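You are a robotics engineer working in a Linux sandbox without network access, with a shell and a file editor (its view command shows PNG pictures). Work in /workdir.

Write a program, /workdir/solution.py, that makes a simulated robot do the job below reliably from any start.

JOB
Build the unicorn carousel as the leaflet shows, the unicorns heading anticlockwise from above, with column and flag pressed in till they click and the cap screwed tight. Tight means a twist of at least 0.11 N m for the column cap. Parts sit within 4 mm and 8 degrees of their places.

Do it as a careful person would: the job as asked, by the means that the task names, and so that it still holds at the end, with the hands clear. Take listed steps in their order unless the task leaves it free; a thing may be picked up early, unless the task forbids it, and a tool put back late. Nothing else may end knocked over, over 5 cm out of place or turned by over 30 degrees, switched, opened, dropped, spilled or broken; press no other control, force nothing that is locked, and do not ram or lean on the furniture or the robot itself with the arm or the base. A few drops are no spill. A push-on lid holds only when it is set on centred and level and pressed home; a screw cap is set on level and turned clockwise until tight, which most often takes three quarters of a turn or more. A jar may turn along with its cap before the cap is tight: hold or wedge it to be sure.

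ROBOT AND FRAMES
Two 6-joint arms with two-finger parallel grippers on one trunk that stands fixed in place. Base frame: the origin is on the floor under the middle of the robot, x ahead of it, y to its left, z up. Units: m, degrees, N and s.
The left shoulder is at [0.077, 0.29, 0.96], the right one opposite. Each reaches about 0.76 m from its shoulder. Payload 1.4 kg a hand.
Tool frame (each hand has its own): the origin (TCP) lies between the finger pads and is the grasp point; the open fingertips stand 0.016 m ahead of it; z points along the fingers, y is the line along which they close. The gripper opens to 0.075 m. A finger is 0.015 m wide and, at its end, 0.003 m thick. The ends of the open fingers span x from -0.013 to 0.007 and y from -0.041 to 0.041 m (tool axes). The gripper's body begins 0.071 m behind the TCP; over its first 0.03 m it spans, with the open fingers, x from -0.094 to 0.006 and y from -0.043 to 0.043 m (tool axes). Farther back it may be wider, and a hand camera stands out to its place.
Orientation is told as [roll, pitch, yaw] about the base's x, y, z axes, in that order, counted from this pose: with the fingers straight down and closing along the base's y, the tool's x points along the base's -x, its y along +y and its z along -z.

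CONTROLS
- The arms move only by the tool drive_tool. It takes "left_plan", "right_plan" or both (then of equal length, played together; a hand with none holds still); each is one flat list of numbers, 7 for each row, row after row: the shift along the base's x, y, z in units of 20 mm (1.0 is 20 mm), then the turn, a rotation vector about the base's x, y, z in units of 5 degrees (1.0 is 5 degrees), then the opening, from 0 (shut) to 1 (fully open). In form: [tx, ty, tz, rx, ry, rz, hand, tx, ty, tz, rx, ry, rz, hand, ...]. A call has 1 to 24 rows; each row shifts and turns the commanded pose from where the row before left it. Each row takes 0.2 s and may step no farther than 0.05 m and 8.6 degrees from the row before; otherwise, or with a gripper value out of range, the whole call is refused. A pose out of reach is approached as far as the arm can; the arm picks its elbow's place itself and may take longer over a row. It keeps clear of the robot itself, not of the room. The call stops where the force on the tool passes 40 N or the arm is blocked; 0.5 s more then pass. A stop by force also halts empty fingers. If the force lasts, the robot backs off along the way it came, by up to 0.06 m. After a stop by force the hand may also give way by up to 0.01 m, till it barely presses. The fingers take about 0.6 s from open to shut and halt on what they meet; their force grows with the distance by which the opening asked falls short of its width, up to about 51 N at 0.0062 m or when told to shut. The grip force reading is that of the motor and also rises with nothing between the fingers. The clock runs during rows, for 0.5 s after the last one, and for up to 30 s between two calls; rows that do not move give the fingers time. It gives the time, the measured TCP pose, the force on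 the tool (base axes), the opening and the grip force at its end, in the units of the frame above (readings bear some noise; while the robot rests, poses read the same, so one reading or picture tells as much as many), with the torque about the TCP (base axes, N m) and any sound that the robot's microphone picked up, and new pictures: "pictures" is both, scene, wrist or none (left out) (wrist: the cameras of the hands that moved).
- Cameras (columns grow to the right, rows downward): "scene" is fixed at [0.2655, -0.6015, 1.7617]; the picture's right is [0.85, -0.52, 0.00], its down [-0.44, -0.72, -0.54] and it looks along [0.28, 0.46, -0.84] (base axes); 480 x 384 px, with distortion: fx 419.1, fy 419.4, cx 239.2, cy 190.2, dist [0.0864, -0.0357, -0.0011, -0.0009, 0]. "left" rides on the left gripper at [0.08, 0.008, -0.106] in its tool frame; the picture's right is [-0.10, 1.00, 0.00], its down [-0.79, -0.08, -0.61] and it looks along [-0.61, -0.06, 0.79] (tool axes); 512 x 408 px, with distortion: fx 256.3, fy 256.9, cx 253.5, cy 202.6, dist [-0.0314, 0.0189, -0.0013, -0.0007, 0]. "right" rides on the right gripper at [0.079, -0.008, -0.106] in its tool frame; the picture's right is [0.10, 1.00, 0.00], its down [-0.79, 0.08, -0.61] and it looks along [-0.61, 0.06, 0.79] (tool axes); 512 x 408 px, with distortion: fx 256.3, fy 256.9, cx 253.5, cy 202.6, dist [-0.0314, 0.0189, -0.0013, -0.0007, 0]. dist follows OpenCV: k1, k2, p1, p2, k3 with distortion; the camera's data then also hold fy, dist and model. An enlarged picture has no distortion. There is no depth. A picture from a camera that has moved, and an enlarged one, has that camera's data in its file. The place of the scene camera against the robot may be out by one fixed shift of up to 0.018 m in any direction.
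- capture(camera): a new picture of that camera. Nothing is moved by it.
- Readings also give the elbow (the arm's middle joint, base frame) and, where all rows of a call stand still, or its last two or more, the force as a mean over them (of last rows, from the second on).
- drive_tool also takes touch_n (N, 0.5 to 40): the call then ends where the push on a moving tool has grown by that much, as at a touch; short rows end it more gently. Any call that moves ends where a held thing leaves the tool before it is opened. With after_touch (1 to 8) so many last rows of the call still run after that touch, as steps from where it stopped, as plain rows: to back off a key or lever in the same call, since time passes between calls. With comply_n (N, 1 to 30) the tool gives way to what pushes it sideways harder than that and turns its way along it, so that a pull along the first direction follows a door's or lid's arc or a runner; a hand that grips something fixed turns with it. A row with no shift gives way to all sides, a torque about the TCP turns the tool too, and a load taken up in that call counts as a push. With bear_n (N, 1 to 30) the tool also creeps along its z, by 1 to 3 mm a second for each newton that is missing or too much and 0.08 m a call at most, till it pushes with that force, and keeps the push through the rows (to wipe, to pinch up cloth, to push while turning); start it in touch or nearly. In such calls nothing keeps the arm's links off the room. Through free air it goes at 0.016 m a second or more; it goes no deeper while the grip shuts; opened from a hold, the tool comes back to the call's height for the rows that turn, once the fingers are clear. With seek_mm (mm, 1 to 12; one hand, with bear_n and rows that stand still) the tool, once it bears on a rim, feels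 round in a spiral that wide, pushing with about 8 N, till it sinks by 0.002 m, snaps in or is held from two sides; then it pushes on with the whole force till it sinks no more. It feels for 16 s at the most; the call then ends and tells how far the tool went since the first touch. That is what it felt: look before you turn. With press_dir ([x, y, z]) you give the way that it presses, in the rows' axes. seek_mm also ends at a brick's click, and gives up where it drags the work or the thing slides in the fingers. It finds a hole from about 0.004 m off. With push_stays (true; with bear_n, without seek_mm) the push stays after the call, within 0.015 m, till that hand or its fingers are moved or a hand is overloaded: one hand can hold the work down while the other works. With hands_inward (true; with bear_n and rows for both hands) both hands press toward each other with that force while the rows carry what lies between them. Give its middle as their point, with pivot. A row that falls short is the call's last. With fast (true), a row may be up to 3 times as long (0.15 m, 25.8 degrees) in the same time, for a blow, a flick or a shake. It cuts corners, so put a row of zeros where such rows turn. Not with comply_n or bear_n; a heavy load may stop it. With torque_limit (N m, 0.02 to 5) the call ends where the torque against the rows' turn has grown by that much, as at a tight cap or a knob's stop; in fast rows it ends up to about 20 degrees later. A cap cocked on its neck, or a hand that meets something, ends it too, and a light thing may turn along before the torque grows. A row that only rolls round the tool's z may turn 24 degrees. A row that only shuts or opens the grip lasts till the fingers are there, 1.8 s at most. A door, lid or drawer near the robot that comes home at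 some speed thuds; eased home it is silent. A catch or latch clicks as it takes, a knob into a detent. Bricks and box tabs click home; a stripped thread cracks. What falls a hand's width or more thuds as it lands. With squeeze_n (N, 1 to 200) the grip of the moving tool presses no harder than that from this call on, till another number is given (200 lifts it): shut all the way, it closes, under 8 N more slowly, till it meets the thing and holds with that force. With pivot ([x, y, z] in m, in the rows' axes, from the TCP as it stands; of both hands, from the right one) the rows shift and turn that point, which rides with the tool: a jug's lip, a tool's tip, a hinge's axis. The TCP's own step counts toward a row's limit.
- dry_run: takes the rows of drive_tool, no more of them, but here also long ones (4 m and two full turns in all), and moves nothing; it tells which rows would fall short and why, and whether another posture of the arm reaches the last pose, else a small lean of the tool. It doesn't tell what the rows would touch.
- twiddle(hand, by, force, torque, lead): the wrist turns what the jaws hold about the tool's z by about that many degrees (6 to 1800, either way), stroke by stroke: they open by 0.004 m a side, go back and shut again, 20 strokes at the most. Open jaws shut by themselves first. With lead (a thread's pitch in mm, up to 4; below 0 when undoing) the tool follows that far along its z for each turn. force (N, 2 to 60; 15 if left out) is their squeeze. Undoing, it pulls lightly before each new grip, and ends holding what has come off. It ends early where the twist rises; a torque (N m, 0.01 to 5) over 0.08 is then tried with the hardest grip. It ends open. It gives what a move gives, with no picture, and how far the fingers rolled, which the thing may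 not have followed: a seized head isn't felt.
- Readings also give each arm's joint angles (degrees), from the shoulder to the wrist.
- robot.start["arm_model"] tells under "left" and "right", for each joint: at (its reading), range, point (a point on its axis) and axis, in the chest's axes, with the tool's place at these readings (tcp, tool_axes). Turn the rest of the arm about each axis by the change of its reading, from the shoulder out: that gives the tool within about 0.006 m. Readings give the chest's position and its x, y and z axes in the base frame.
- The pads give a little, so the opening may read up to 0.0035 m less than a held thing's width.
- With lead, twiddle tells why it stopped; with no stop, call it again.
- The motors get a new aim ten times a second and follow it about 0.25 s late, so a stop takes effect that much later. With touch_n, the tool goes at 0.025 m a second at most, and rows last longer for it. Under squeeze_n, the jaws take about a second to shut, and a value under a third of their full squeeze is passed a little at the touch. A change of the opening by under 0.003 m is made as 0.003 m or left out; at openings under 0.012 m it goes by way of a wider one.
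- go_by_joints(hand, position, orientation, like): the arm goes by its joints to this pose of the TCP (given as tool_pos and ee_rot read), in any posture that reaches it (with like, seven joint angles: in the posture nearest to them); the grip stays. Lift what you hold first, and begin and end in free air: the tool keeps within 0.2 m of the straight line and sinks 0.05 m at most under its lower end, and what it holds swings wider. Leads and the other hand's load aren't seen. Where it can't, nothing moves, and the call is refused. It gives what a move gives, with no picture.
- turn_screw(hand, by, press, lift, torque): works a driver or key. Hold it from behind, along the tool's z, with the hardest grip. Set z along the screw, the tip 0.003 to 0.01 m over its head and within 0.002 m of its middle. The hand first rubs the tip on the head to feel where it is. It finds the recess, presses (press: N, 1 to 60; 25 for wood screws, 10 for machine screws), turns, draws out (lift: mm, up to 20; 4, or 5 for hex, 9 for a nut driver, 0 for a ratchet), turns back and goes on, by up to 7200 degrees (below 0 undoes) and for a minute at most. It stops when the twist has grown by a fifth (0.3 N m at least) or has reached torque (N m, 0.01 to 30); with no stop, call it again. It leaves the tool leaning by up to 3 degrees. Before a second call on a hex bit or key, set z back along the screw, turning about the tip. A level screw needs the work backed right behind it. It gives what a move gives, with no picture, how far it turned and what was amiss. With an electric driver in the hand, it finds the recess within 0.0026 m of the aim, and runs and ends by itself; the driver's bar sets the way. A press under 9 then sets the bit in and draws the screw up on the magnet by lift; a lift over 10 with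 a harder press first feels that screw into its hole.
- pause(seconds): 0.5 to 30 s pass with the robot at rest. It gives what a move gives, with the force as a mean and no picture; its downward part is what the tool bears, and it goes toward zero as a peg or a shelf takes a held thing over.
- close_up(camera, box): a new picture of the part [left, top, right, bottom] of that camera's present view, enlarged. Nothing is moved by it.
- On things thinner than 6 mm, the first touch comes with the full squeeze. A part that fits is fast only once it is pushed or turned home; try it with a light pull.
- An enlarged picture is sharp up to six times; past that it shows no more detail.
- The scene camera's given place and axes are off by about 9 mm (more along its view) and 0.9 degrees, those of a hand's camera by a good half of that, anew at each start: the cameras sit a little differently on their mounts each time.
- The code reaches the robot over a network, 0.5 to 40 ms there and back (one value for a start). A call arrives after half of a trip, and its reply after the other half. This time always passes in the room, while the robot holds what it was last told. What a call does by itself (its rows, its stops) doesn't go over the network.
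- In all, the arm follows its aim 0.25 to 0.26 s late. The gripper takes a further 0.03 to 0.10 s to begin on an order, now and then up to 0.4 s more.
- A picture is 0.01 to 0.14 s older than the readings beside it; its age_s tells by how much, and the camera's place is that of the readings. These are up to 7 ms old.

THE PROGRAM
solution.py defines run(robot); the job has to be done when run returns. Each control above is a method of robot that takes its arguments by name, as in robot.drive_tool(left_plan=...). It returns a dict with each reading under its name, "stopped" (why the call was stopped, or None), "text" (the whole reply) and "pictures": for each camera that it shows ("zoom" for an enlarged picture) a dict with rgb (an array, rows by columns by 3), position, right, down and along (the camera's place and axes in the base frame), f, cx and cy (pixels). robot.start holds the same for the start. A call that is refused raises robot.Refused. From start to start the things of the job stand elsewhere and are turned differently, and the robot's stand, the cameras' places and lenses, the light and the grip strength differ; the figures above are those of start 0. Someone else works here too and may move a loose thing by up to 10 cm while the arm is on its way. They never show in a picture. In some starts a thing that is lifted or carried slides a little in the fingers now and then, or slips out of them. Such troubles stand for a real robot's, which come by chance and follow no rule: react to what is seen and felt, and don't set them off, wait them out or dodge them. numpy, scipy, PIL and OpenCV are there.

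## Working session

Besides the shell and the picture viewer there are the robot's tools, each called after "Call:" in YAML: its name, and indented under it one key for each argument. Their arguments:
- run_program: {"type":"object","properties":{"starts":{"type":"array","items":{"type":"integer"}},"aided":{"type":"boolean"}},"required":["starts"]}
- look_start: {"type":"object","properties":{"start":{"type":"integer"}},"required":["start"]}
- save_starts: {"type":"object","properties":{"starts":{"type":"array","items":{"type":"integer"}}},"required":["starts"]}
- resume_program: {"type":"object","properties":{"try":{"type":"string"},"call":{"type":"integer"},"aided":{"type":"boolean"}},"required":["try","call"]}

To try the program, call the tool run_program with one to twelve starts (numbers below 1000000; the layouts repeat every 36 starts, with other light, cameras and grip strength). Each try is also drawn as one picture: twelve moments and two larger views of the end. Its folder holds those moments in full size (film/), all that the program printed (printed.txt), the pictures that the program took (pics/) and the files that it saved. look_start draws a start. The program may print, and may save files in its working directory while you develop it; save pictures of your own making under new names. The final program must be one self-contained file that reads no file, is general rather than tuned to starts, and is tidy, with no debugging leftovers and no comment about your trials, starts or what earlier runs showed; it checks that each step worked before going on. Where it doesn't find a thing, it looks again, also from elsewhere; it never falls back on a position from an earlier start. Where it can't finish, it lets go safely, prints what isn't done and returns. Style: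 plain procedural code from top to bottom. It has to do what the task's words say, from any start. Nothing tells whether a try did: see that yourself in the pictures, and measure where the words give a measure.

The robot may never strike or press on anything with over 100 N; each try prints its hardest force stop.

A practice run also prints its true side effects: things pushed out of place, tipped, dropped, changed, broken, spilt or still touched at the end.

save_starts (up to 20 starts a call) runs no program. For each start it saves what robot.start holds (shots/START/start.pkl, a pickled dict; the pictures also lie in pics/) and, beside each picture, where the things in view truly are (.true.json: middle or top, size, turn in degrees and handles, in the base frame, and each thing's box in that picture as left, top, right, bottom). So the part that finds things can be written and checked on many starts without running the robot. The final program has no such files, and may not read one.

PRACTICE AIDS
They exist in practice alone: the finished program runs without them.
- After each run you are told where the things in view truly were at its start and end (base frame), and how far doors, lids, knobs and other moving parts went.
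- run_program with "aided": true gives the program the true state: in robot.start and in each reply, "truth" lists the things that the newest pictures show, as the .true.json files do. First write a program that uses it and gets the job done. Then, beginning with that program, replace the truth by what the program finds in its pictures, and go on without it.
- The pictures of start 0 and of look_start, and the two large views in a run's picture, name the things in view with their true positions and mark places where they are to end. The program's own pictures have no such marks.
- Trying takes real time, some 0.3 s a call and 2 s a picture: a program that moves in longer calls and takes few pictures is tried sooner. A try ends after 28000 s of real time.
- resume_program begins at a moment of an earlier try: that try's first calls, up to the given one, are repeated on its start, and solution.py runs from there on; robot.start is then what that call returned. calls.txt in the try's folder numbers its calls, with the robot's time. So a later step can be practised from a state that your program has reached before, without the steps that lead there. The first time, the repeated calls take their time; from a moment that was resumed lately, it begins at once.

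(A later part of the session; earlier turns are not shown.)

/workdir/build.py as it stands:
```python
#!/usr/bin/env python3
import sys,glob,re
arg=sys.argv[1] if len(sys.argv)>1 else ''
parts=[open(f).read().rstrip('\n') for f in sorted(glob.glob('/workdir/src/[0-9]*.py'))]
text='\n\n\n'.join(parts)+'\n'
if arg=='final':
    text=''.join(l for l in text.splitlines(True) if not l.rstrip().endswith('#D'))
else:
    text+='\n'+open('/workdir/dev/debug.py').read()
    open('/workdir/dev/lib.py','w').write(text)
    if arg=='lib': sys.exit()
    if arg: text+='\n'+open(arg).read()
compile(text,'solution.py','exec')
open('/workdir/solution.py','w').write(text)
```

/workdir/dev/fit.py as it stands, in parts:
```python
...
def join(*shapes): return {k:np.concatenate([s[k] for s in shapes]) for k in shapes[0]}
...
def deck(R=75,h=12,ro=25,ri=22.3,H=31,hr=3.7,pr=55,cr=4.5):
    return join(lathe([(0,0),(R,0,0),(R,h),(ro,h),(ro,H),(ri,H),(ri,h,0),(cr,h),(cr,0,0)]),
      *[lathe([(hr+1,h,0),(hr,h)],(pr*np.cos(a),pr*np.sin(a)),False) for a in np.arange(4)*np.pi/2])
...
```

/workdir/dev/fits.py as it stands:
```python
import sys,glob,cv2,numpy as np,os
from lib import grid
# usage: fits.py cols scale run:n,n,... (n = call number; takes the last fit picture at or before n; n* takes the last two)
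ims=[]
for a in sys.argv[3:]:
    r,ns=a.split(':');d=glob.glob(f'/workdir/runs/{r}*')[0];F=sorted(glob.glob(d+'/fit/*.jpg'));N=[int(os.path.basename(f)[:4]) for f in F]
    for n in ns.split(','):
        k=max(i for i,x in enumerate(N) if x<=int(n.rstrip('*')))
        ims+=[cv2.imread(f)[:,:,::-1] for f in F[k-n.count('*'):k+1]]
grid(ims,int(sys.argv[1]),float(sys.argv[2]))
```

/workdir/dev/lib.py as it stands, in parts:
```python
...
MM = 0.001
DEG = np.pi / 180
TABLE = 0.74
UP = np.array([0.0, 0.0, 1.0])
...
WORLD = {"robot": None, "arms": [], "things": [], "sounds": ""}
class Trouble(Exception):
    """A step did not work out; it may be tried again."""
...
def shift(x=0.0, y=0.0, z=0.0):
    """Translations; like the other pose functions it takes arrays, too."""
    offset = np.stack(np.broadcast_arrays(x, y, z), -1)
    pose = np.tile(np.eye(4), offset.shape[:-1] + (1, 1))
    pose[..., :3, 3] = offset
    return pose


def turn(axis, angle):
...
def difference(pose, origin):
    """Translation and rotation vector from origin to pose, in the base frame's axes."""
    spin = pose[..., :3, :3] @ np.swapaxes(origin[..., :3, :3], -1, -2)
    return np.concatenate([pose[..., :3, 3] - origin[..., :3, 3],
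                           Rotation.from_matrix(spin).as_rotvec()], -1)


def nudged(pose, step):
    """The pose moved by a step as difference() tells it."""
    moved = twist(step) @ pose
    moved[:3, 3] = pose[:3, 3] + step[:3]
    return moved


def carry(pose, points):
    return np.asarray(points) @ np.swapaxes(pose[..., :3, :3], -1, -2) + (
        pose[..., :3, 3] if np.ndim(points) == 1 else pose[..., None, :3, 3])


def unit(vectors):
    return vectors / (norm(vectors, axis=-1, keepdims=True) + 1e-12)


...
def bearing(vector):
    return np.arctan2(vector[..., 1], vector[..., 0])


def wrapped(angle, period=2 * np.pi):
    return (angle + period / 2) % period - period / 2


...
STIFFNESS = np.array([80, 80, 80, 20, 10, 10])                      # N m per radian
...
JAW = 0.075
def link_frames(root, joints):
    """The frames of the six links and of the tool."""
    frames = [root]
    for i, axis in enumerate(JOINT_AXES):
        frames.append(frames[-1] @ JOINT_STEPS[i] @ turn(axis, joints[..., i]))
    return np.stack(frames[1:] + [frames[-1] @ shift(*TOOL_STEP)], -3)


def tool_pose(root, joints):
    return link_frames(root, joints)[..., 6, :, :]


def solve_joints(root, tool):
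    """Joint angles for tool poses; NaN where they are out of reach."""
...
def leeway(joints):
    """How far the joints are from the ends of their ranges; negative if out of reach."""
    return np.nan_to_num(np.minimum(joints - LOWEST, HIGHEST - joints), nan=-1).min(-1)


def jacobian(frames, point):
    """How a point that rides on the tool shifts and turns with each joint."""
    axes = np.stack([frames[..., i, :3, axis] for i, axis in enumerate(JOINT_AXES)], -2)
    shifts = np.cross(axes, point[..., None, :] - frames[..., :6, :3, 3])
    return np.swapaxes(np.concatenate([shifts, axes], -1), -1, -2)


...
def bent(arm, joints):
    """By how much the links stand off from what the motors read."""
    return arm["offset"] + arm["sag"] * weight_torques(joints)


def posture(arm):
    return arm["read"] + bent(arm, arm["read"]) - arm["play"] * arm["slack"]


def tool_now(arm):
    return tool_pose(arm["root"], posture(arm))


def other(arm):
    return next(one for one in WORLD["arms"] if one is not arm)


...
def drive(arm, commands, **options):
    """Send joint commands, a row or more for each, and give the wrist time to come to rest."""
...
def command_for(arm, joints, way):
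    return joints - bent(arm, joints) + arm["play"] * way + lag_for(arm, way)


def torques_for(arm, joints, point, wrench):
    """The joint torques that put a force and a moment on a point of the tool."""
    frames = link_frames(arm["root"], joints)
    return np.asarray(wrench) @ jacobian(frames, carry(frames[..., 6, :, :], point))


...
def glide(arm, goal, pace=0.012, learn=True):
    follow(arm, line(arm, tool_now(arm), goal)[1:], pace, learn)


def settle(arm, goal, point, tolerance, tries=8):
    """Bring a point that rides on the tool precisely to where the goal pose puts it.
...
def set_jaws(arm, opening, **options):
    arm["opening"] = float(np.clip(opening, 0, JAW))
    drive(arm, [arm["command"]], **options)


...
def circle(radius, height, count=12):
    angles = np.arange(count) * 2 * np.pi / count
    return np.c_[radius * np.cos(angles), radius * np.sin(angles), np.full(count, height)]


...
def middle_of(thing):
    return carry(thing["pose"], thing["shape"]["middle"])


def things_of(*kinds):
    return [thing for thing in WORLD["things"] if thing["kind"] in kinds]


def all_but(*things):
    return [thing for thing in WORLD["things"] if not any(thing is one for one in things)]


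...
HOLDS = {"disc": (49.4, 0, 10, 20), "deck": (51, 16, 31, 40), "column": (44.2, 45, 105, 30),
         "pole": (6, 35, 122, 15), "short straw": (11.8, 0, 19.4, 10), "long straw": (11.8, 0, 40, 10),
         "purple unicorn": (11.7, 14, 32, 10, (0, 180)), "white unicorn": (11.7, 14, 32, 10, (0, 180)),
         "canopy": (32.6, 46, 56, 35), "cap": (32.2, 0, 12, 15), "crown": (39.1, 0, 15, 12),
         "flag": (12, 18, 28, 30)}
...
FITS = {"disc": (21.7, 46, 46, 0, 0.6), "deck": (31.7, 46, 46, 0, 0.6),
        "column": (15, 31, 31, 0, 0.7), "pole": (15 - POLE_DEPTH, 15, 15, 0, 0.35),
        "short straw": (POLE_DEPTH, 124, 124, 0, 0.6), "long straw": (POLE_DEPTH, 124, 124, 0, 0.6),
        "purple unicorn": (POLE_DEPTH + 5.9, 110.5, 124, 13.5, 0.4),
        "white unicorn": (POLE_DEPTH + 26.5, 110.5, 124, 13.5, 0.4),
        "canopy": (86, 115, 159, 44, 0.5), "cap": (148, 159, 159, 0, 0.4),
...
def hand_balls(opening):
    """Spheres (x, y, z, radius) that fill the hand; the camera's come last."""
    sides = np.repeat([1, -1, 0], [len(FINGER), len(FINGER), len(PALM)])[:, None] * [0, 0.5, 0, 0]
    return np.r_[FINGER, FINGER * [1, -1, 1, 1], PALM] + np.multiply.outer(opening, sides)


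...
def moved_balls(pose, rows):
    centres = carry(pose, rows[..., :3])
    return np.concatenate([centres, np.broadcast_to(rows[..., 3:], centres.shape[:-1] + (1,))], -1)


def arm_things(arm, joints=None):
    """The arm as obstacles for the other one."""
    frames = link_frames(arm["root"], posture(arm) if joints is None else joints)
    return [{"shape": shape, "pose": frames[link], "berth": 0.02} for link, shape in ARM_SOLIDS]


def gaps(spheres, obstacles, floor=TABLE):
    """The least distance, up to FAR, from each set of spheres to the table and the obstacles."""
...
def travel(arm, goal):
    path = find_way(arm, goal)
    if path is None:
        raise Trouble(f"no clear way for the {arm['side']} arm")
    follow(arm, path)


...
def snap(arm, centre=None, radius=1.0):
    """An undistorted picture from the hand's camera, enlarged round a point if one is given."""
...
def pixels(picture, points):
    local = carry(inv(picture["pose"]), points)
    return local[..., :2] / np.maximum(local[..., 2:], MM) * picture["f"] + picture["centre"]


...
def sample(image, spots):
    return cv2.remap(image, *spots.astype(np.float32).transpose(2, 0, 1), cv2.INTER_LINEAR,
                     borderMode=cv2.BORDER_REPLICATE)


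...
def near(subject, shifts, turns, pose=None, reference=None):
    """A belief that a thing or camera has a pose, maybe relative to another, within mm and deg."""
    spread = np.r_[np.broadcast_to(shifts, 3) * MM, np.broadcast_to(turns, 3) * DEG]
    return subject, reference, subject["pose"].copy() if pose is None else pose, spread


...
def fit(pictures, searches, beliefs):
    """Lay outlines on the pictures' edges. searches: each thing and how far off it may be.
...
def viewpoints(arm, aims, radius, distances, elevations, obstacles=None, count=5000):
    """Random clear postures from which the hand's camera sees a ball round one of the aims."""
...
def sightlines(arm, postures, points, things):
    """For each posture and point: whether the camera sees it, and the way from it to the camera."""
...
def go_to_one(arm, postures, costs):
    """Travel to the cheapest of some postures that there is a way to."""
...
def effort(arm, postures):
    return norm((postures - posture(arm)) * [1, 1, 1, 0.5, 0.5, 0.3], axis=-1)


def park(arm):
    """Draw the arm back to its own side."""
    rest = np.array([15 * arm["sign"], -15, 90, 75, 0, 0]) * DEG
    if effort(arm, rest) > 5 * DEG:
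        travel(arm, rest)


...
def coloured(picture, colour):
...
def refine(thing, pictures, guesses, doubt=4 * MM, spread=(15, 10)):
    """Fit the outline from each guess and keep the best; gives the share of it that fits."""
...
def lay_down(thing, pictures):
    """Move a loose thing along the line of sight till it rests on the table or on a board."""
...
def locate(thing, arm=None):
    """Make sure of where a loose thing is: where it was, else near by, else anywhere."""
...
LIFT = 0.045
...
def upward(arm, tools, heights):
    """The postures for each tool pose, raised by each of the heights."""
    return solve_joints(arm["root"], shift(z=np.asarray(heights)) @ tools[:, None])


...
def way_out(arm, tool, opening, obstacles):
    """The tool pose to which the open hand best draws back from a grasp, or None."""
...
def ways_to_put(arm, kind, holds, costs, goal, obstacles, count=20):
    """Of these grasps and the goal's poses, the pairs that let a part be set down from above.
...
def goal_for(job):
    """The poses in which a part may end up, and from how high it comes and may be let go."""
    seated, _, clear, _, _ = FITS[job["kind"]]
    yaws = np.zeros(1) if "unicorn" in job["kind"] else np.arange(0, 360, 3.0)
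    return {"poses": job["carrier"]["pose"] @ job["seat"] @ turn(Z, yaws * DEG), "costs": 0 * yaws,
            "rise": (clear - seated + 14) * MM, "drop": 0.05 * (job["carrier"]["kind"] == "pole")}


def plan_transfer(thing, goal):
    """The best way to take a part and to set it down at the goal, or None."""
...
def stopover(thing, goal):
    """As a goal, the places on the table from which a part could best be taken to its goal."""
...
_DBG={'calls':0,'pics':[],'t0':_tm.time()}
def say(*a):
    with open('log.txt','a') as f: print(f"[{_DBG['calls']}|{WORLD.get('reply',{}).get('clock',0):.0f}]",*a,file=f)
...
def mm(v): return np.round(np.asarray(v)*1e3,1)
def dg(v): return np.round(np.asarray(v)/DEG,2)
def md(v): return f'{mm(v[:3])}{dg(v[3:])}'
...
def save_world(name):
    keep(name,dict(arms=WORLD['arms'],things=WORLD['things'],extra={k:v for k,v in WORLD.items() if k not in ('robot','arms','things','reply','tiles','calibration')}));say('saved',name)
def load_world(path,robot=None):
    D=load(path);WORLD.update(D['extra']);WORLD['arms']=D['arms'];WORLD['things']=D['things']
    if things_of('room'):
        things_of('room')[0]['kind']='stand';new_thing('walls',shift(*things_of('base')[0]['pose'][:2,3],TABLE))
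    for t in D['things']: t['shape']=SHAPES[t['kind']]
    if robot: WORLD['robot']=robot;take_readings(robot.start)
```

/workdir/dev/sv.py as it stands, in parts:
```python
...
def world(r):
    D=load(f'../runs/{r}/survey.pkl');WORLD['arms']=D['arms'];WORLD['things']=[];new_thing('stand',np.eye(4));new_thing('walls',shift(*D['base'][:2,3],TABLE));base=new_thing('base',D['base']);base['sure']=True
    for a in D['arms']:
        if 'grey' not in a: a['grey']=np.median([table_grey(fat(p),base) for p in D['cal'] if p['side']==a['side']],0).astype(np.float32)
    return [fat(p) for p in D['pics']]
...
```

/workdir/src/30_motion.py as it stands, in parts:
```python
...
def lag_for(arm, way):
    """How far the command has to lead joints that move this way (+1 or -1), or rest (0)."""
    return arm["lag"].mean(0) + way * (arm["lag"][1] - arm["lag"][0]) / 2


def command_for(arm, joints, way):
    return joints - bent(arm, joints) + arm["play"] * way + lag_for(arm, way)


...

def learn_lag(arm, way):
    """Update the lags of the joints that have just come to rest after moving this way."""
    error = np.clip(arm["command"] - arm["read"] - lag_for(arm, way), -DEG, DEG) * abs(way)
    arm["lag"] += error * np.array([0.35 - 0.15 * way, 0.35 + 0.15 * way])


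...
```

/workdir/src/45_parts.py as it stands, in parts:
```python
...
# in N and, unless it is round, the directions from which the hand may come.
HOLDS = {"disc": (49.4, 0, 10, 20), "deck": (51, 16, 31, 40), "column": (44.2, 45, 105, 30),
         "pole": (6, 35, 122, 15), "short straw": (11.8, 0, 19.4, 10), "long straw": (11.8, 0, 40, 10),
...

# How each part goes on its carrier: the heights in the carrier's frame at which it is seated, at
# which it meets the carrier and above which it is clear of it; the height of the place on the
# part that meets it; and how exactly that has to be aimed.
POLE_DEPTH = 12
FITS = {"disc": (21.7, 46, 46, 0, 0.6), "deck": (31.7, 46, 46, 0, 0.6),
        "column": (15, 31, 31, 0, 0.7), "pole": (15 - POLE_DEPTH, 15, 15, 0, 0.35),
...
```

```bash
cd /workdir; cat > src/80_handling.py <<'E'
# ------------------------------------------------------------------------------- handling parts

ROUGH = np.r_[[1.2 * MM] * 3, [2 * DEG] * 3]


def take(plan):
    """Go to a part, check in a picture that it is still there, grip it and lift it."""
    arm, thing = plan["arm"], plan["thing"]
    width, _, _, squeeze, *_ = HOLDS[thing["kind"]]
    park(other(arm))
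    set_jaws(arm, plan["opening"], squeeze_n=squeeze)
    before = thing["pose"]
    ready = way_out(arm, before @ plan["hold"], plan["opening"], WORLD["things"])
    travel(arm, solve_joints(arm["root"], ready))
    picture = snap(arm, middle_of(thing), thing["shape"]["radius"] + 0.02)
    share = refine(thing, [picture], [before], 5 * MM, (2.5, 3))
    lay_down(thing, [picture])
    say("take", thing["kind"], arm["side"], f"share {share:.2f}", md(difference(thing["pose"], before)))  #D
    if share < 0.45:
        thing.update(pose=before, sure=False)
        raise Trouble(f"the {thing['kind']} is not where it was")
    tool = thing["pose"] @ plan["hold"]
    ready = shift(*(tool - before @ plan["hold"])[:3, 3]) @ ready
    if abs(carry(inv(ready), tool_now(arm)[:3, 3])[1]) > 1.5 * MM:
        glide(arm, ready)
    glide(arm, tool)
    say("  at", md(difference(tool_now(arm), tool)))  #D
    settle(arm, tool, np.zeros(3), ROUGH, 2)
    say("  settled", md(difference(tool_now(arm), tool)))  #D
    set_jaws(arm, 0)
    say("  width", mm(arm["width"]), WORLD["reply"][arm["side"] + "_gripper_force"], md(difference(tool_now(arm), tool)))  #D
    arm.update(held=thing, grip=inv(plan["hold"]))
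    check_grip(arm)
    glide(arm, shift(z=LIFT) @ tool)
    say("  lifted", md(difference(tool_now(arm), shift(z=LIFT) @ tool)), dg(arm["command"] - arm["read"]), arm["wrench"])  #D
    check_grip(arm)


def check_grip(arm):
    kind = arm["held"]["kind"]
    if not -4.5 < arm["width"] / MM - HOLDS[kind][0] < 2:
        raise Trouble(f"the hand is not holding the {kind} properly")


def let_go(arm, thing):
    """Open the hand and draw it back from a thing."""
    width = HOLDS[thing["kind"]][0] * MM
    arm["held"] = None
    tool = tool_now(arm)
    openings = np.minimum(width + np.array([14, 10, 6]) * MM, JAW)
    free = gaps(moved_balls(tool, hand_balls(openings)), all_but(thing))
    set_jaws(arm, openings[np.argmax(np.minimum(free, 2.5 * MM))])
    away = way_out(arm, tool, arm["opening"], WORLD["things"])
    glide(arm, shift(z=0.03) @ tool if away is None else away)


def carousel():
    """The base and all that has been put on it, each after its carrier."""
    return things_of("base") + WORLD.setdefault("built", [])


def attach(thing, job):
    yaw = bearing((inv(job["carrier"]["pose"] @ job["seat"]) @ thing["pose"])[:3, 0])
    thing.update(carrier=job["carrier"], seat=job["seat"] @ turn(Z, yaw), placed=True, sure=True)
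    WORLD["built"].append(thing)


def ride(fitted=()):
    """Let the parts on the carousel follow their carriers."""
    for thing in carousel()[1:]:
        nominal = thing["carrier"]["pose"] @ thing["seat"]
        if not any(thing is one for one in fitted):
            thing["pose"] = nominal
        elif thing["kind"] == "deck" or "unicorn" in thing["kind"]:
            thing["seat"] = thing["seat"] @ turn(Z, bearing((inv(nominal) @ thing["pose"])[:3, 0]))


def find_holes(deck, pictures):
    """Turn the deck's model by up to 45 degrees, so that its holes lie where the pictures show them."""
    dark = np.zeros(360)
    for picture in pictures:
        points, eye = carry(deck["pose"], circle(56, 15, 360) * MM), picture["pose"][:3, 3]
        spots = pixels(picture, points)
        teal = sample(np.float32(coloured(picture, "teal")), spots[None])[0]
        sides = np.minimum(np.roll(teal, 8), np.roll(teal, -8))
        dark += (1 - teal) * sides * (spots > 0).all(1) * (spots < picture["arm"]["size"]).all(1)
    folded = sum(np.roll(dark.reshape(4, 90).sum(0), k) * (4 - abs(k)) for k in range(-3, 4))
    say("holes", wrapped(folded.argmax(), 90), folded.max().round(), np.sort(folded)[-12].round())  #D
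    deck["seat"] = deck["seat"] @ turn(Z, wrapped(folded.argmax(), 90) * DEG)
    ride()


def watch(arm, point, sweep):
    """Bring the other hand's camera to where it sees a point from another side than this one's."""
    watcher = other(arm)
    busy = [one for joints in sweep for one in arm_things(arm, joints)]
    obstacles = WORLD["things"] + busy + arm_things(arm)
    postures = np.vstack([viewpoints(watcher, point, 0.04, (0.16, 0.36), (10, 65), obstacles)
                          for _ in range(2)])
    ring = circle(1, 0, 8)
    points = np.r_[point + 0.012 * ring, point + 0.03 * ring - 0.02 * UP, point + 0.06 * ring - 0.03 * UP]
    seen, _ = sightlines(watcher, postures, points, all_but(arm["held"]))
    ways = carry(tool_pose(watcher["root"], postures), watcher["mount"][:3, 3]) - point
    own = unit(carry(tool_now(arm), arm["mount"][:3, 3]) - point)
    across = norm(np.cross(unit(ways), own), axis=1)
    costs = (-3 * seen[:, :8].mean(1) - seen[:, 8:].mean(1) - 2.5 * across + 2 * norm(ways, axis=1)
             + abs(unit(ways)[:, 2] - 0.5) + 0.1 * effort(watcher, postures))
    i = go_to_one(watcher, postures, costs)
    say("watch", f"seen {seen[i, :8].mean():.2f} {seen[i, 8:].mean():.2f} across {across[i]:.2f}", mm(ways[i]))  #D


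def look(arm, point, anchors, thing=None, spread=(1, 1), holes=False):
    """Fit the carousel, and a thing that may be off by spread, in both hands' pictures.

    This arm's camera is taken to be right, so that all comes out in this arm's own frame.
    """
    pictures = [snap(one, point, 0.095) for one in (arm, other(arm))]
    base = carousel()[0]
    anchors = [one for one in carousel() if one["kind"] in ("base", "deck", "column")
               or any(one is wanted for wanted in anchors)]
    beliefs = [near(pictures[1], 2.5, 0.4), near(base, (5, 5, 2), (0.4, 0.4, 0.1),
                                                 shift(*base["pose"][:2, 3], TABLE))]
    beliefs += [near(one, 0.25, (0.6, 0.6, 3 if one["kind"] == "deck" else 0.1), one["seat"],
                     one["carrier"]) for one in anchors[1:]]
    before, camera = base["pose"], pictures[1]["pose"]  #D
    if holes:
        find_holes(things_of("deck")[0], pictures)
    fit(pictures, [(one, 5 * MM) for one in anchors], beliefs)
    if thing:
        was = thing["pose"]  #D
        fit(pictures, [(one, 0) for one in anchors] + [(thing, 2.5 * spread[0] * MM)],
            beliefs + [near(thing, *spread)])
        if thing is arm["held"]:
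            arm["grip"] = inv(tool_now(arm)) @ thing["pose"]
        say("look", thing["kind"], thing["match"], thing["points"], md(difference(thing["pose"], was)))  #D
    ride(anchors)
    say("  anchors", " ".join(f"{one['kind']}{one['match']}" for one in anchors), "base", md(difference(base["pose"], before)), "cam", md(difference(pictures[1]["pose"], camera)))  #D
    return pictures


def target_for(job, thing, height):
    """Where a held part has to be at this height in its carrier's frame; round ones keep their yaw."""
    pose = job["carrier"]["pose"] @ job["seat"] @ shift(z=height * MM - job["seat"][2, 3])
    if "unicorn" in job["kind"]:
        return pose
    return pose @ turn(Z, bearing((inv(pose) @ thing["pose"])[:3, 0]))


def bring(arm, job):
    """Carry the held part to above its place; gives the height at which it is to be let go."""
    thing, goal = arm["held"], goal_for(job)
    park(other(arm))
    options = ways_to_put(arm, job["kind"], inv(arm["grip"])[None], np.zeros(1), goal, all_but(thing))
    if not options:
        raise Trouble(f"the {job['kind']} cannot be put on with this grip")
    _, j, drop, _ = options[0]
    sweep = upward(arm, (goal["poses"][j] @ inv(arm["grip"]))[None], np.linspace(goal["rise"], drop, 3))[0]
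    travel(arm, sweep[0])
    check_grip(arm)
    _, meets, _, mouth, _ = FITS[job["kind"]]
    watch(arm, carry(target_for(job, thing, meets), mouth * MM * UP), sweep)
    return drop


def aim(arm, job, gap):
    """Bring the held part's mouth to just above its carrier's, checked in pictures.

    Its last way down is to be made by the shoulder alone, whose arc is allowed for.
    """
    thing = arm["held"]
    _, meets, _, mouth, slack = FITS[job["kind"]]
    mouth = mouth * MM * UP
    tolerance = np.r_[slack * MM, slack * MM, 1.2 * MM, DEG, DEG, (3 if "unicorn" in job["kind"] else 20) * DEG]
    for attempt in range(5):
        target = target_for(job, thing, meets)
        joints = solve_joints(arm["root"], target @ inv(arm["grip"]))
        joints[1] -= gap / norm((target[:3, 3] - arm["root"][:3, 3])[:2])
        goal, point = tool_pose(arm["root"], joints), carry(arm["grip"], mouth)
        error = difference(goal @ shift(*point), tool_now(arm) @ shift(*point))
        say("aim", attempt, md(error))  #D
        if attempt and abs(error / tolerance).max() < 1.25:
            return
        if norm(error[:3]) > 6 * MM:
            glide(arm, shift(z=2 * MM) @ goal)
        settle(arm, goal, point, tolerance)
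        say("  settled", md(difference(goal @ shift(*point), tool_now(arm) @ shift(*point))))  #D
        look(arm, carry(target, mouth), [job["carrier"]], thing)
    raise Trouble(f"the {job['kind']} could not be aimed")


def height_of(job, thing):
    """How high a part is in its carrier's frame, in mm."""
    return carry(inv(job["carrier"]["pose"]), thing["pose"][:3, 3])[2] / MM


def plunge(arm, job, depth):
    """Lower the held part into its carrier's mouth with the shoulder alone."""
    way = np.array([0, 1, 0, 0, 0, 0])
    drop = (height_of(job, arm["held"]) - FITS[job["kind"]][1] + depth) * MM
    joints = posture(arm)
    angle = drop / norm((arm["held"]["pose"][:3, 3] - arm["root"][:3, 3])[:2])
    rows = [np.where(way, command_for(arm, joints + way * angle * part, way), arm["command"])
            for part in (0, 0.3, 0.55, 0.8, 1)]
    drive(arm, rows)
    say("plunge", f"{height_of(job, arm['held']) - FITS[job['kind']][1]:.1f}", dg(posture(arm) - joints), arm["wrench"])  #D


def lower(arm, job, height, force=0.0):
    """Slide the held part down to a height on its carrier, leaning on it with a force."""
    thing = arm["held"]
    target = target_for(job, thing, height)
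    start, end = tool_now(arm), target @ inv(arm["grip"])
    step = difference(end, start)
    count = int(norm(step[:3]) / (5 * MM)) + 3
    path = solve_joints(arm["root"], np.array([nudged(start, step * part)
                                               for part in np.linspace(0, 1, count + 1)]))
    if leeway(path).min() < -3.5 * DEG:
        raise Trouble("the way down is out of reach")
    wrench = np.r_[-force * target[:3, 2], 0, 0, 0]
    rows, way, anchor = [], np.zeros(6), path[0]
    for k, joints in enumerate(path[1:]):
        moving = abs(joints - anchor) > 0.15 * DEG
        way, anchor = np.where(moving, np.sign(joints - anchor), way), np.where(moving, joints, anchor)
        rows.append(command_for(arm, joints, way))
    if force:
        give = torques_for(arm, path[-1], arm["grip"][:3, 3], wrench) * (1 / STIFFNESS + arm["sag"])
        rows += [rows[-1] + give * part for part in np.linspace(0, 1, int(force / 4) + 3)[1:]]
    drive(arm, rows)
    say("lower", force, f"{height_of(job, thing) - height:.1f}", md(difference(thing["pose"], target)), arm["wrench"])  #D
E
cat > dev/t_x.py <<'E'
def run(robot):
    load_world('/workdir/runs/019_start5/world.pkl',robot);_DBG['draw']=1
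    base=things_of('base')[0]
    try:
      for kind in ('disc','deck'):
        job=dict(kind=kind,carrier=base,seat=shift(z=FITS[kind][0]*MM));th=things_of(kind)[0]
        plan=plan_transfer(th,goal_for(job));arm=plan['arm']
        take(plan);drop=bring(arm,job)
        look(arm,carry(base['pose'],.046*UP),[],th,(3,3))
        aim(arm,job,3*MM);plunge(arm,job,3);lower(arm,job,FITS[kind][0],2)
        look(arm,carry(base['pose'],.03*UP),[],th,(2,2));say('height',height_of(job,th))
        let_go(arm,th)
        look(arm,carry(base['pose'],.03*UP),[],th,(2,2));say('height',height_of(job,th))
        attach(th,job);save_world('w_'+kind)
    except Trouble as e: print('TROUBLE',e)
E
./build.py dev/t_x.py
```

```text
(no output)
```

Call:
resume_program:
  try: "019_start5"
  call: 151

```text
start 5: the program ran to its end; ended at 478 s after 59 calls; force stops 0; side effects: none; picture: runs/021_start5/film.png
truly, at the start (base frame, m): carousel base middle [0.47, -0.022, 0.763], turned -72.0 degrees; bearing disc middle [0.449, -0.552, 0.745], turned 178.0 degrees; carousel deck middle [0.598, -0.414, 0.764], turned 131.0 degrees; carousel pole middle [0.427, -0.277, 0.811], turned -90.0 degrees; long straw middle [0.625, -0.027, 0.76], turned -78.0 degrees; foam unicorn middle [0.382, 0.332, 0.779], turned 175.0 degrees; carousel pole middle [0.427, -0.327, 0.811], turned -90.0 degrees; short straw middle [0.625, -0.132, 0.749], turned 160.0 degrees; foam unicorn middle [0.377, 0.282, 0.779], turned 175.0 degrees; carousel pole middle [0.427, -0.377, 0.811], turned -90.0 degrees; long straw middle [0.437, -0.454, 0.769], turned 39.0 degrees; foam unicorn middle [0.372, 0.232, 0.779], turned 175.0 degrees; carousel pole middle [0.427, -0.427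, 0.811], turned -90.0 degrees; short straw middle [0.401, -0.173, 0.749], turned -17.0 degrees; foam unicorn middle [0.367, 0.182, 0.779], turned 175.0 degrees; striped canopy middle [0.582, 0.334, 0.774], turned -23.0 degrees
truly, at the end (base frame, m): carousel base middle [0.469, -0.022, 0.763], turned -72.0 degrees; carousel deck middle [0.47, -0.022, 0.787], turned 106.0 degrees; carousel pole middle [0.427, -0.277, 0.811], turned -90.0 degrees; long straw middle [0.625, -0.027, 0.76], turned -78.0 degrees; foam unicorn middle [0.382, 0.332, 0.779], turned 175.0 degrees; carousel pole middle [0.427, -0.327, 0.811], turned -90.0 degrees; short straw middle [0.625, -0.132, 0.749], turned 160.0 degrees; foam unicorn middle [0.377, 0.282, 0.779], turned 175.0 degrees; foam unicorn middle [0.372, 0.232, 0.779], turned 175.0 degrees; short straw middle [0.401, -0.173, 0.749], turned -17.0 degrees; foam unicorn middle [0.367, 0.182, 0.779], turned 175.0 degrees; striped canopy middle [0.582, 0.334, 0.774], turned -23.0 degrees; roof crown middle [0.516, -0.146, 0.752], turned -143.0 degrees; striped column middle [0.575, -0.273, 0.77], turned -90.0 degrees; column cap middle [0.329, 0.126, 0.76], turned -24.0 degrees; roof flag middle [0.601, 0.104, 0.747], turned 123.0 degrees
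```

```bash
cd /workdir; cat $(ls -d runs/* | tail -1)/log.txt
```

```text
[4|382] gap 1.7
[4|382] take disc right share 0.89 [ 1.3  0.3 -1.5][0.3  0.78 0.  ]
[6|385]   at [ 2.2 -3.8  2.1][-0.77 -1.17  0.02]
[8|390]   settled [ 0.4 -1.4  0.9][-0.53 -0.09 -0.26]
[9|392]   width 48.0 15.9 [-0.   0.  -1.3][-0.07 -0.02 -0.26]
[10|394]   lifted [-0.9  0.3 -1.4][0.03 0.09 0.05] [ 0.03 -1.23 -1.01  0.68 -0.27 -0.68] [-0.7   1.   -2.9   0.01  0.01 -0.04]
[14|408] watch seen 1.00 0.69 across 1.00 [-49.3 290.9  83.3]
[16|408] look disc [0.68 0.87] [107  82] [-0.8  0.4  2. ][-0.09 -0.22 -0.67]
[16|408]   anchors base[0.87 0.9 ] base [ 1.2  0.6 -1.2][-0.07  0.08  0.  ] cam [ 0.3  0.4 -1.1][0.1  0.2  0.08]
[16|408] aim 0 [ 5.7  2.  -7.3][ 0.83 -0.67  0.01]
[20|417]   settled [ 0.1 -0.1  1.1][ 0.08 -0.05 -0.08]
[22|417] look disc [0.76 0.9 ] [104  82] [ 0.   0.1 -0. ][ 0.05 -0.28  0.  ]
[22|417]   anchors base[0.89 0.93] base [ 0.4  0.  -0.8][ 0.    0.05 -0.  ] cam [ 0.6  0.7 -1.6][0.17 0.24 0.1 ]
[22|417] aim 1 [ 0.5 -0.2  0.4][0.03 0.28 0.01]
[23|420] plunge -1.5 [0.   0.44 0.   0.08 0.01 0.02] [-1.8  -2.6   3.3  -0.06  0.07 -0.03]
[24|422] lower 2 -0.3 [-0.7  0.3 -0.3][-0.19  0.09  0.12] [-1.1  -0.6   5.5  -0.1   0.02 -0.06]
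[26|422] look disc [0.78 0.89] [65 62] [ 0.3 -0.1  0.1][ 0.23 -0.57  0.  ]
[26|422]   anchors base[0.77 0.93] base [-0.8 -0.4 -0.1][-0.04  0.01  0.  ] cam [ 0.5  0.5 -1.9][0.13 0.29 0.08]
[26|422] height 21.602959439005474
[30|426] look disc [0.89 0.95] [85 91] [-0.8 -0.   0.2][-0.45 -0.12 -0.05]
[30|426]   anchors base[0.89 0.85] base [-0.4  0.3  0.1][ 0.13 -0.13 -0.  ] cam [ 0.   0.4 -1.9][0.18 0.14 0.01]
[30|426] height 21.712493649250874
[30|426] saved w_disc
[36|442] gap 0.4
[36|442] take deck right share 0.82 [ 1.5  0.5 -0.4][0.15 0.17 0.34]
[37|444]   at [-2.1 -0.9  0.4][-0.06  0.24 -0.08]
[39|448]   settled [ 0.4 -0.4  1. ][-0.77 -0.17 -0.24]
[40|450]   width 49.9 35.9 [-1.   0.1  0.4][-0.63  0.19 -0.22]
[41|452]   lifted [-5.6  2.  -9.8][-0.06  1.6  -0.14] [-0.08 -1.96 -1.79  0.69 -1.63 -0.19] [-0.6   1.   -4.9  -0.12 -0.04 -0.01]
[43|461] watch seen 1.00 0.50 across 1.00 [ 22.  282.5 162.7]
[45|461] look deck [0.77 0.75] [349 237] [ 0.9  0.6 -0.1][ 0.39 -0.38  1.18]
[45|461]   anchors base[0.   0.95] base [0.3 0.1 1.2][-0.28 -0.03  0.  ] cam [ 0.7  0.5 -1.1][0.13 0.23 0.07]
[45|461] aim 0 [ 4.   2.8 -3.4][ 0.48 -1.28  0.01]
[49|470]   settled [ 0.5  0.6 -0.1][ 0.26 -0.64 -0.29]
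[51|470] look deck [0.78 0.77] [342 235] [ 0.1  0.  -0. ][ 0.02 -0.02  0.04]
[51|470]   anchors base[0.   0.94] base [ 0.2 -0.1 -0.2][-0.04 -0.03  0.  ] cam [ 1.   0.3 -1.2][0.14 0.22 0.12]
[51|470] aim 1 [ 0.7  0.5 -0.2][ 0.2  -0.65  0.01]
[52|472] plunge -1.9 [ 0.    0.58  0.    0.01 -0.    0.  ] [-1.4  -1.1   1.1  -0.08  0.05  0.01]
[53|474] lower 2 -0.4 [ 0.2 -0.3 -0.4][-0.03  0.04 -0.09] [-1.6  -0.9   5.3   0.14  0.21  0.07]
[55|474] look deck [0.79 0.81] [346 257] [-0.1 -0.   0. ][-0.05  0.01  0.79]
[55|474]   anchors base[0.   0.93] base [-0.3 -0.1  0.2][ 0.06  0.05 -0.  ] cam [ 0.7  0.2 -1.1][0.14 0.21 0.07]
[55|474] height 31.12795691210879
[59|478] look deck [0.79 0.79] [358 357] [-0.   0.1 -0.1][ 0.29  0.02 -0.  ]
[59|478]   anchors base[0.   0.93] base [-0.1  0.1  0.1][-0.03 -0.    0.  ] cam [ 0.6  0.2 -1. ][0.15 0.2  0.07]
[59|478] height 30.96881672695384
[59|478] saved w_deck
```

```bash
cd /workdir; ./py fits.py 4 0.75 021:4,22*,26*,30,36,51*,55*,59; tail -3 runs/021_start5/calls.txt
```

```text
208 478.2 s drive_tool
209 478.2 s close_up
210 478.3 s close_up
```

View /tmp/a.png

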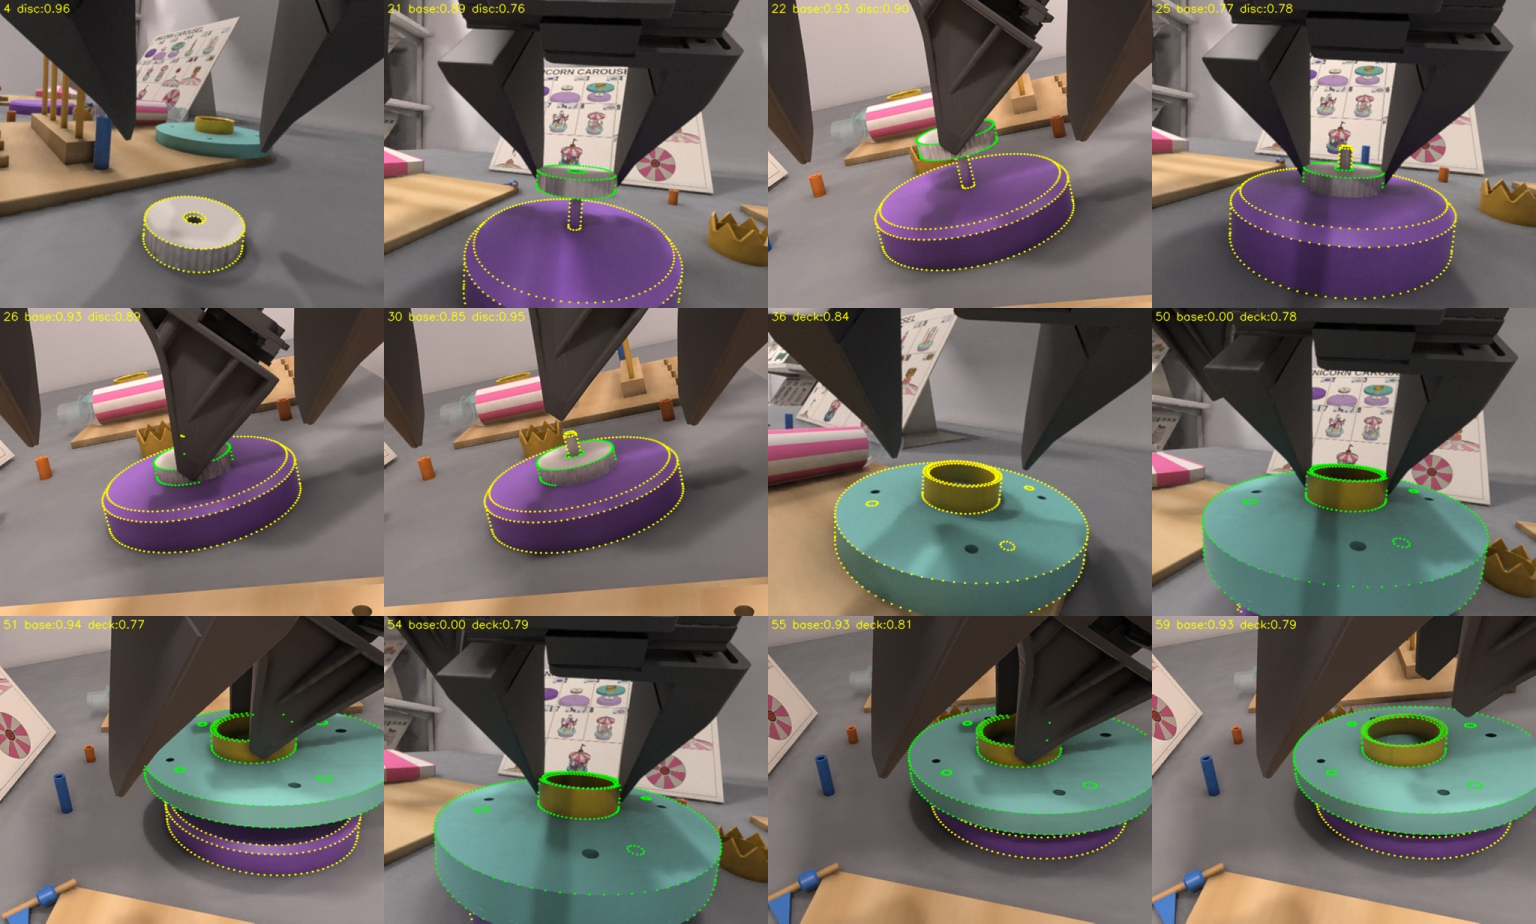

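```bash
cd /workdir; python3 - <<'E'
def sub(path,a,b):
    s=open(path).read(); assert s.count(a)==1,(path,a,s.count(a)); open(path,'w').write(s.replace(a,b))
sub('src/45_parts.py','"deck": (31.7, 46, 46, 0, 0.6)','"deck": (31.1, 46, 46, 0, 0.6)')
sub('src/45_parts.py','''
# How each part goes''','''WEIGHTS = {"deck": 2.0}

# How each part goes''')
s=open('src/30_motion.py').read()
a=s.index('def command_for');b=s.index('def learn_lag')
s=s[:a]+'''def give_for(arm, joints, point, force):
    """How far the command has to lead the joints to put a force on a point of the tool."""
    frames = link_frames(arm["root"], joints)
    torques = np.asarray(force) @ jacobian(frames, carry(frames[6], point))[:3]
    return torques * (1 / STIFFNESS + arm["sag"])


def load_for(arm, joints):
    weight = WEIGHTS.get(arm["held"]["kind"], 0) if arm["held"] else 0
    return give_for(arm, joints, np.zeros(3), weight * UP) if weight else 0


def command_for(arm, joints, way):
    return joints - bent(arm, joints) + arm["play"] * way + lag_for(arm, way) + load_for(arm, joints)


'''+s[b:]
s=s.replace('''    error = np.clip(arm["command"] - arm["read"] - lag_for(arm, way), -DEG, DEG) * abs(way)
''','''    lag = arm["command"] - arm["read"] - load_for(arm, posture(arm))
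    error = np.clip(lag - lag_for(arm, way), -DEG, DEG) * abs(way)
''')
open('src/30_motion.py','w').write(s)
sub('src/80_handling.py','''        give = torques_for(arm, path[-1], arm["grip"][:3, 3], wrench) * (1 / STIFFNESS + arm["sag"])
''','''        give = give_for(arm, path[-1], arm["grip"][:3, 3], -force * target[:3, 2])
''')
sub('src/80_handling.py','''    wrench = np.r_[-force * target[:3, 2], 0, 0, 0]
''','')
sub('src/80_handling.py','''def carousel():''','''def set_down(arm, target):
    """Lay the held part on the table."""
    thing, tool = arm["held"], target @ inv(arm["grip"])
    travel(arm, solve_joints(arm["root"], shift(z=LIFT) @ tool))
    check_grip(arm)
    glide(arm, shift(z=-2 * MM) @ tool, learn=False)
    thing["pose"] = target
    let_go(arm, thing)


def fetch(thing, goal):
    """Take a part so that it can go to its goal; if need be, lay it down better first."""
    for _ in range(4):
        plan = plan_transfer(thing, goal)
        if plan:
            take(plan)
            return plan["arm"]
        plan = plan_transfer(thing, stopover(thing, goal))
        if plan is None:
            break
        take(plan)
        set_down(plan["arm"], plan["target"])
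        locate(thing)
    raise Trouble(f"the {thing['kind']} cannot be taken")


def carousel():''')
E
cat > dev/t_x.py <<'E'
def run(robot):
    load_world('/workdir/runs/021_start5/w_deck.pkl',robot);_DBG['draw']=1
    base=things_of('base')[0];deck=things_of('deck')[0];deck['seat'][2,3]=.0311
    try:
        kind='column'
        job=dict(kind=kind,carrier=deck,seat=shift(z=FITS[kind][0]*MM));th=things_of(kind)[0]
        arm=fetch(th,goal_for(job));drop=bring(arm,job);say(arm['side'],dg(posture(arm)))
        P=lambda:carry(deck['pose'],.05*UP)
        look(arm,P(),[],th,(3,3),True)
        aim(arm,job,3*MM);plunge(arm,job,3);lower(arm,job,FITS[kind][0],2);save_world('w_col0')
        look(arm,P(),[],th,(2,2));say('height',height_of(job,th))
        for f in (6,10,14,18,22,26,30):
            lower(arm,job,FITS[kind][0],f);say(WORLD['reply']['text'][-200:] if 'click' in WORLD['reply']['text'] else '')
            look(arm,P(),[],th,(2,2));say('height',height_of(job,th))
            if height_of(job,th)<15.5: break
        lower(arm,job,FITS[kind][0],0)
        let_go(arm,th)
        look(arm,P(),[],th,(2,2));say('height',height_of(job,th))
        attach(th,job);save_world('w_'+kind)
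    except Trouble as e: print('TROUBLE',e)
E
./build.py dev/t_x.py; cat > lg <<'E'
#!/bin/bash
# print the log of the last run (or of runs matching $1), optionally filtered by grep -v $2
cd /workdir; d=$(ls -d runs/${1}* | tail -1); grep -v "${2:-^$}" $d/log.txt | cut -c1-${3:-200}
E
chmod +x lg
```

```text
(no output)
```

Call:
resume_program:
  try: "021_start5"
  call: 210

```text
start 5: the program ran to its end; ended at 496 s after 8 calls; force stops 0; side effects: merry column is still touched; picture: runs/022_start5/film.png
truly, at the start (base frame, m): carousel base middle [0.47, -0.022, 0.763], turned -72.0 degrees; bearing disc middle [0.449, -0.552, 0.745], turned 178.0 degrees; carousel deck middle [0.598, -0.414, 0.764], turned 131.0 degrees; carousel pole middle [0.427, -0.277, 0.811], turned -90.0 degrees; long straw middle [0.625, -0.027, 0.76], turned -78.0 degrees; foam unicorn middle [0.382, 0.332, 0.779], turned 175.0 degrees; carousel pole middle [0.427, -0.327, 0.811], turned -90.0 degrees; short straw middle [0.625, -0.132, 0.749], turned 160.0 degrees; foam unicorn middle [0.377, 0.282, 0.779], turned 175.0 degrees; carousel pole middle [0.427, -0.377, 0.811], turned -90.0 degrees; long straw middle [0.437, -0.454, 0.769], turned 39.0 degrees; foam unicorn middle [0.372, 0.232, 0.779], turned 175.0 degrees; carousel pole middle [0.427, -0.427, 0.811], turned -90.0 degrees; short straw middle [0.401, -0.173, 0.749], turned -17.0 degrees; foam unicorn middle [0.367, 0.182, 0.779], turned 175.0 degrees; striped canopy middle [0.582, 0.334, 0.774], turned -23.0 degrees
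truly, at the end (base frame, m): carousel base middle [0.469, -0.022, 0.763], turned -72.0 degrees; carousel deck middle [0.47, -0.022, 0.787], turned 106.0 degrees; carousel pole middle [0.427, -0.277, 0.811], turned -90.0 degrees; long straw middle [0.625, -0.027, 0.76], turned -78.0 degrees; foam unicorn middle [0.382, 0.332, 0.779], turned 175.0 degrees; carousel pole middle [0.427, -0.327, 0.811], turned -90.0 degrees; short straw middle [0.625, -0.132, 0.749], turned 160.0 degrees; foam unicorn middle [0.377, 0.282, 0.779], turned 175.0 degrees; carousel pole middle [0.427, -0.377, 0.811], turned -90.0 degrees; long straw middle [0.437, -0.454, 0.769], turned 39.0 degrees; foam unicorn middle [0.372, 0.232, 0.779], turned 175.0 degrees; carousel pole middle [0.427, -0.427, 0.811], turned -90.0 degrees; short straw middle [0.401, -0.173, 0.749], turned -17.0 degrees; foam unicorn middle [0.367, 0.182, 0.779], turned 175.0 degrees; striped canopy middle [0.582, 0.334, 0.774], turned -23.0 degrees; striped column middle [0.575, -0.274, 0.77], turned -91.0 degrees
TROUBLE the hand is not holding the column properly
```

```bash
cd /workdir; ./lg
```

```text
[4|488] gap -1.8
[4|488] take column right share 0.75 [0.5 0.5 1.8][0.01 0.41 0.02]
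[6|492]   at [3.2 1.6 2.7][ 0.26 -1.11 -0.02]
[7|494]   settled [ 1.  -0.5  1. ][-0.38 -0.49 -0.23]
[8|496]   width 38.7 29.5 [ 1.1 -1.9  0.7][-0.84 -0.51 -0.42]
```

```bash
cd /workdir; python3 - <<'E'
def sub(path,a,b):
    s=open(path).read(); assert s.count(a)==1,(path,a,s.count(a)); open(path,'w').write(s.replace(a,b))
sub('src/80_handling.py','''    if not -4.5 < arm["width"] / MM - HOLDS[kind][0] < 2:''','''    if not 0.8 * HOLDS[kind][0] - 2.5 < arm["width"] / MM < HOLDS[kind][0] + 2:''')
sub('src/45_parts.py','"column": (44.2, 45, 105, 30)','"column": (44.2, 45, 105, 20)')
E
./build.py dev/t_x.py
```

```text
(no output)
```

Call:
resume_program:
  try: "021_start5"
  call: 210

```text
start 5: the program ran to its end; ended at 597 s after 67 calls; force stops 0; side effects: none; picture: runs/023_start5/film.png
truly, at the start (base frame, m): carousel base middle [0.47, -0.022, 0.763], turned -72.0 degrees; bearing disc middle [0.449, -0.552, 0.745], turned 178.0 degrees; carousel deck middle [0.598, -0.414, 0.764], turned 131.0 degrees; carousel pole middle [0.427, -0.277, 0.811], turned -90.0 degrees; long straw middle [0.625, -0.027, 0.76], turned -78.0 degrees; foam unicorn middle [0.382, 0.332, 0.779], turned 175.0 degrees; carousel pole middle [0.427, -0.327, 0.811], turned -90.0 degrees; short straw middle [0.625, -0.132, 0.749], turned 160.0 degrees; foam unicorn middle [0.377, 0.282, 0.779], turned 175.0 degrees; carousel pole middle [0.427, -0.377, 0.811], turned -90.0 degrees; long straw middle [0.437, -0.454, 0.769], turned 39.0 degrees; foam unicorn middle [0.372, 0.232, 0.779], turned 175.0 degrees; carousel pole middle [0.427, -0.427, 0.811], turned -90.0 degrees; short straw middle [0.401, -0.173, 0.749], turned -17.0 degrees; foam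 unicorn middle [0.367, 0.182, 0.779], turned 175.0 degrees; striped canopy middle [0.582, 0.334, 0.774], turned -23.0 degrees
truly, at the end (base frame, m): carousel base middle [0.47, -0.022, 0.763], turned -72.0 degrees; carousel deck middle [0.47, -0.022, 0.787], turned 107.0 degrees; long straw middle [0.625, -0.027, 0.76], turned -78.0 degrees; foam unicorn middle [0.382, 0.332, 0.779], turned 175.0 degrees; carousel pole middle [0.427, -0.327, 0.811], turned -90.0 degrees; short straw middle [0.625, -0.132, 0.749], turned 160.0 degrees; foam unicorn middle [0.377, 0.282, 0.779], turned 175.0 degrees; foam unicorn middle [0.372, 0.232, 0.779], turned 175.0 degrees; short straw middle [0.401, -0.173, 0.749], turned -17.0 degrees; foam unicorn middle [0.367, 0.182, 0.779], turned 175.0 degrees; striped canopy middle [0.582, 0.334, 0.774], turned -23.0 degrees; roof crown middle [0.516, -0.146, 0.752], turned -143.0 degrees; striped column middle [0.47, -0.022, 0.869], turned -149.0 degrees; column cap middle [0.329, 0.126, 0.76], turned -24.0 degrees; roof flag middle [0.601, 0.104, 0.747], turned 123.0 degrees; carousel first parts board middle [0.468, 0.223, 0.756], turned -95.0 degrees
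```

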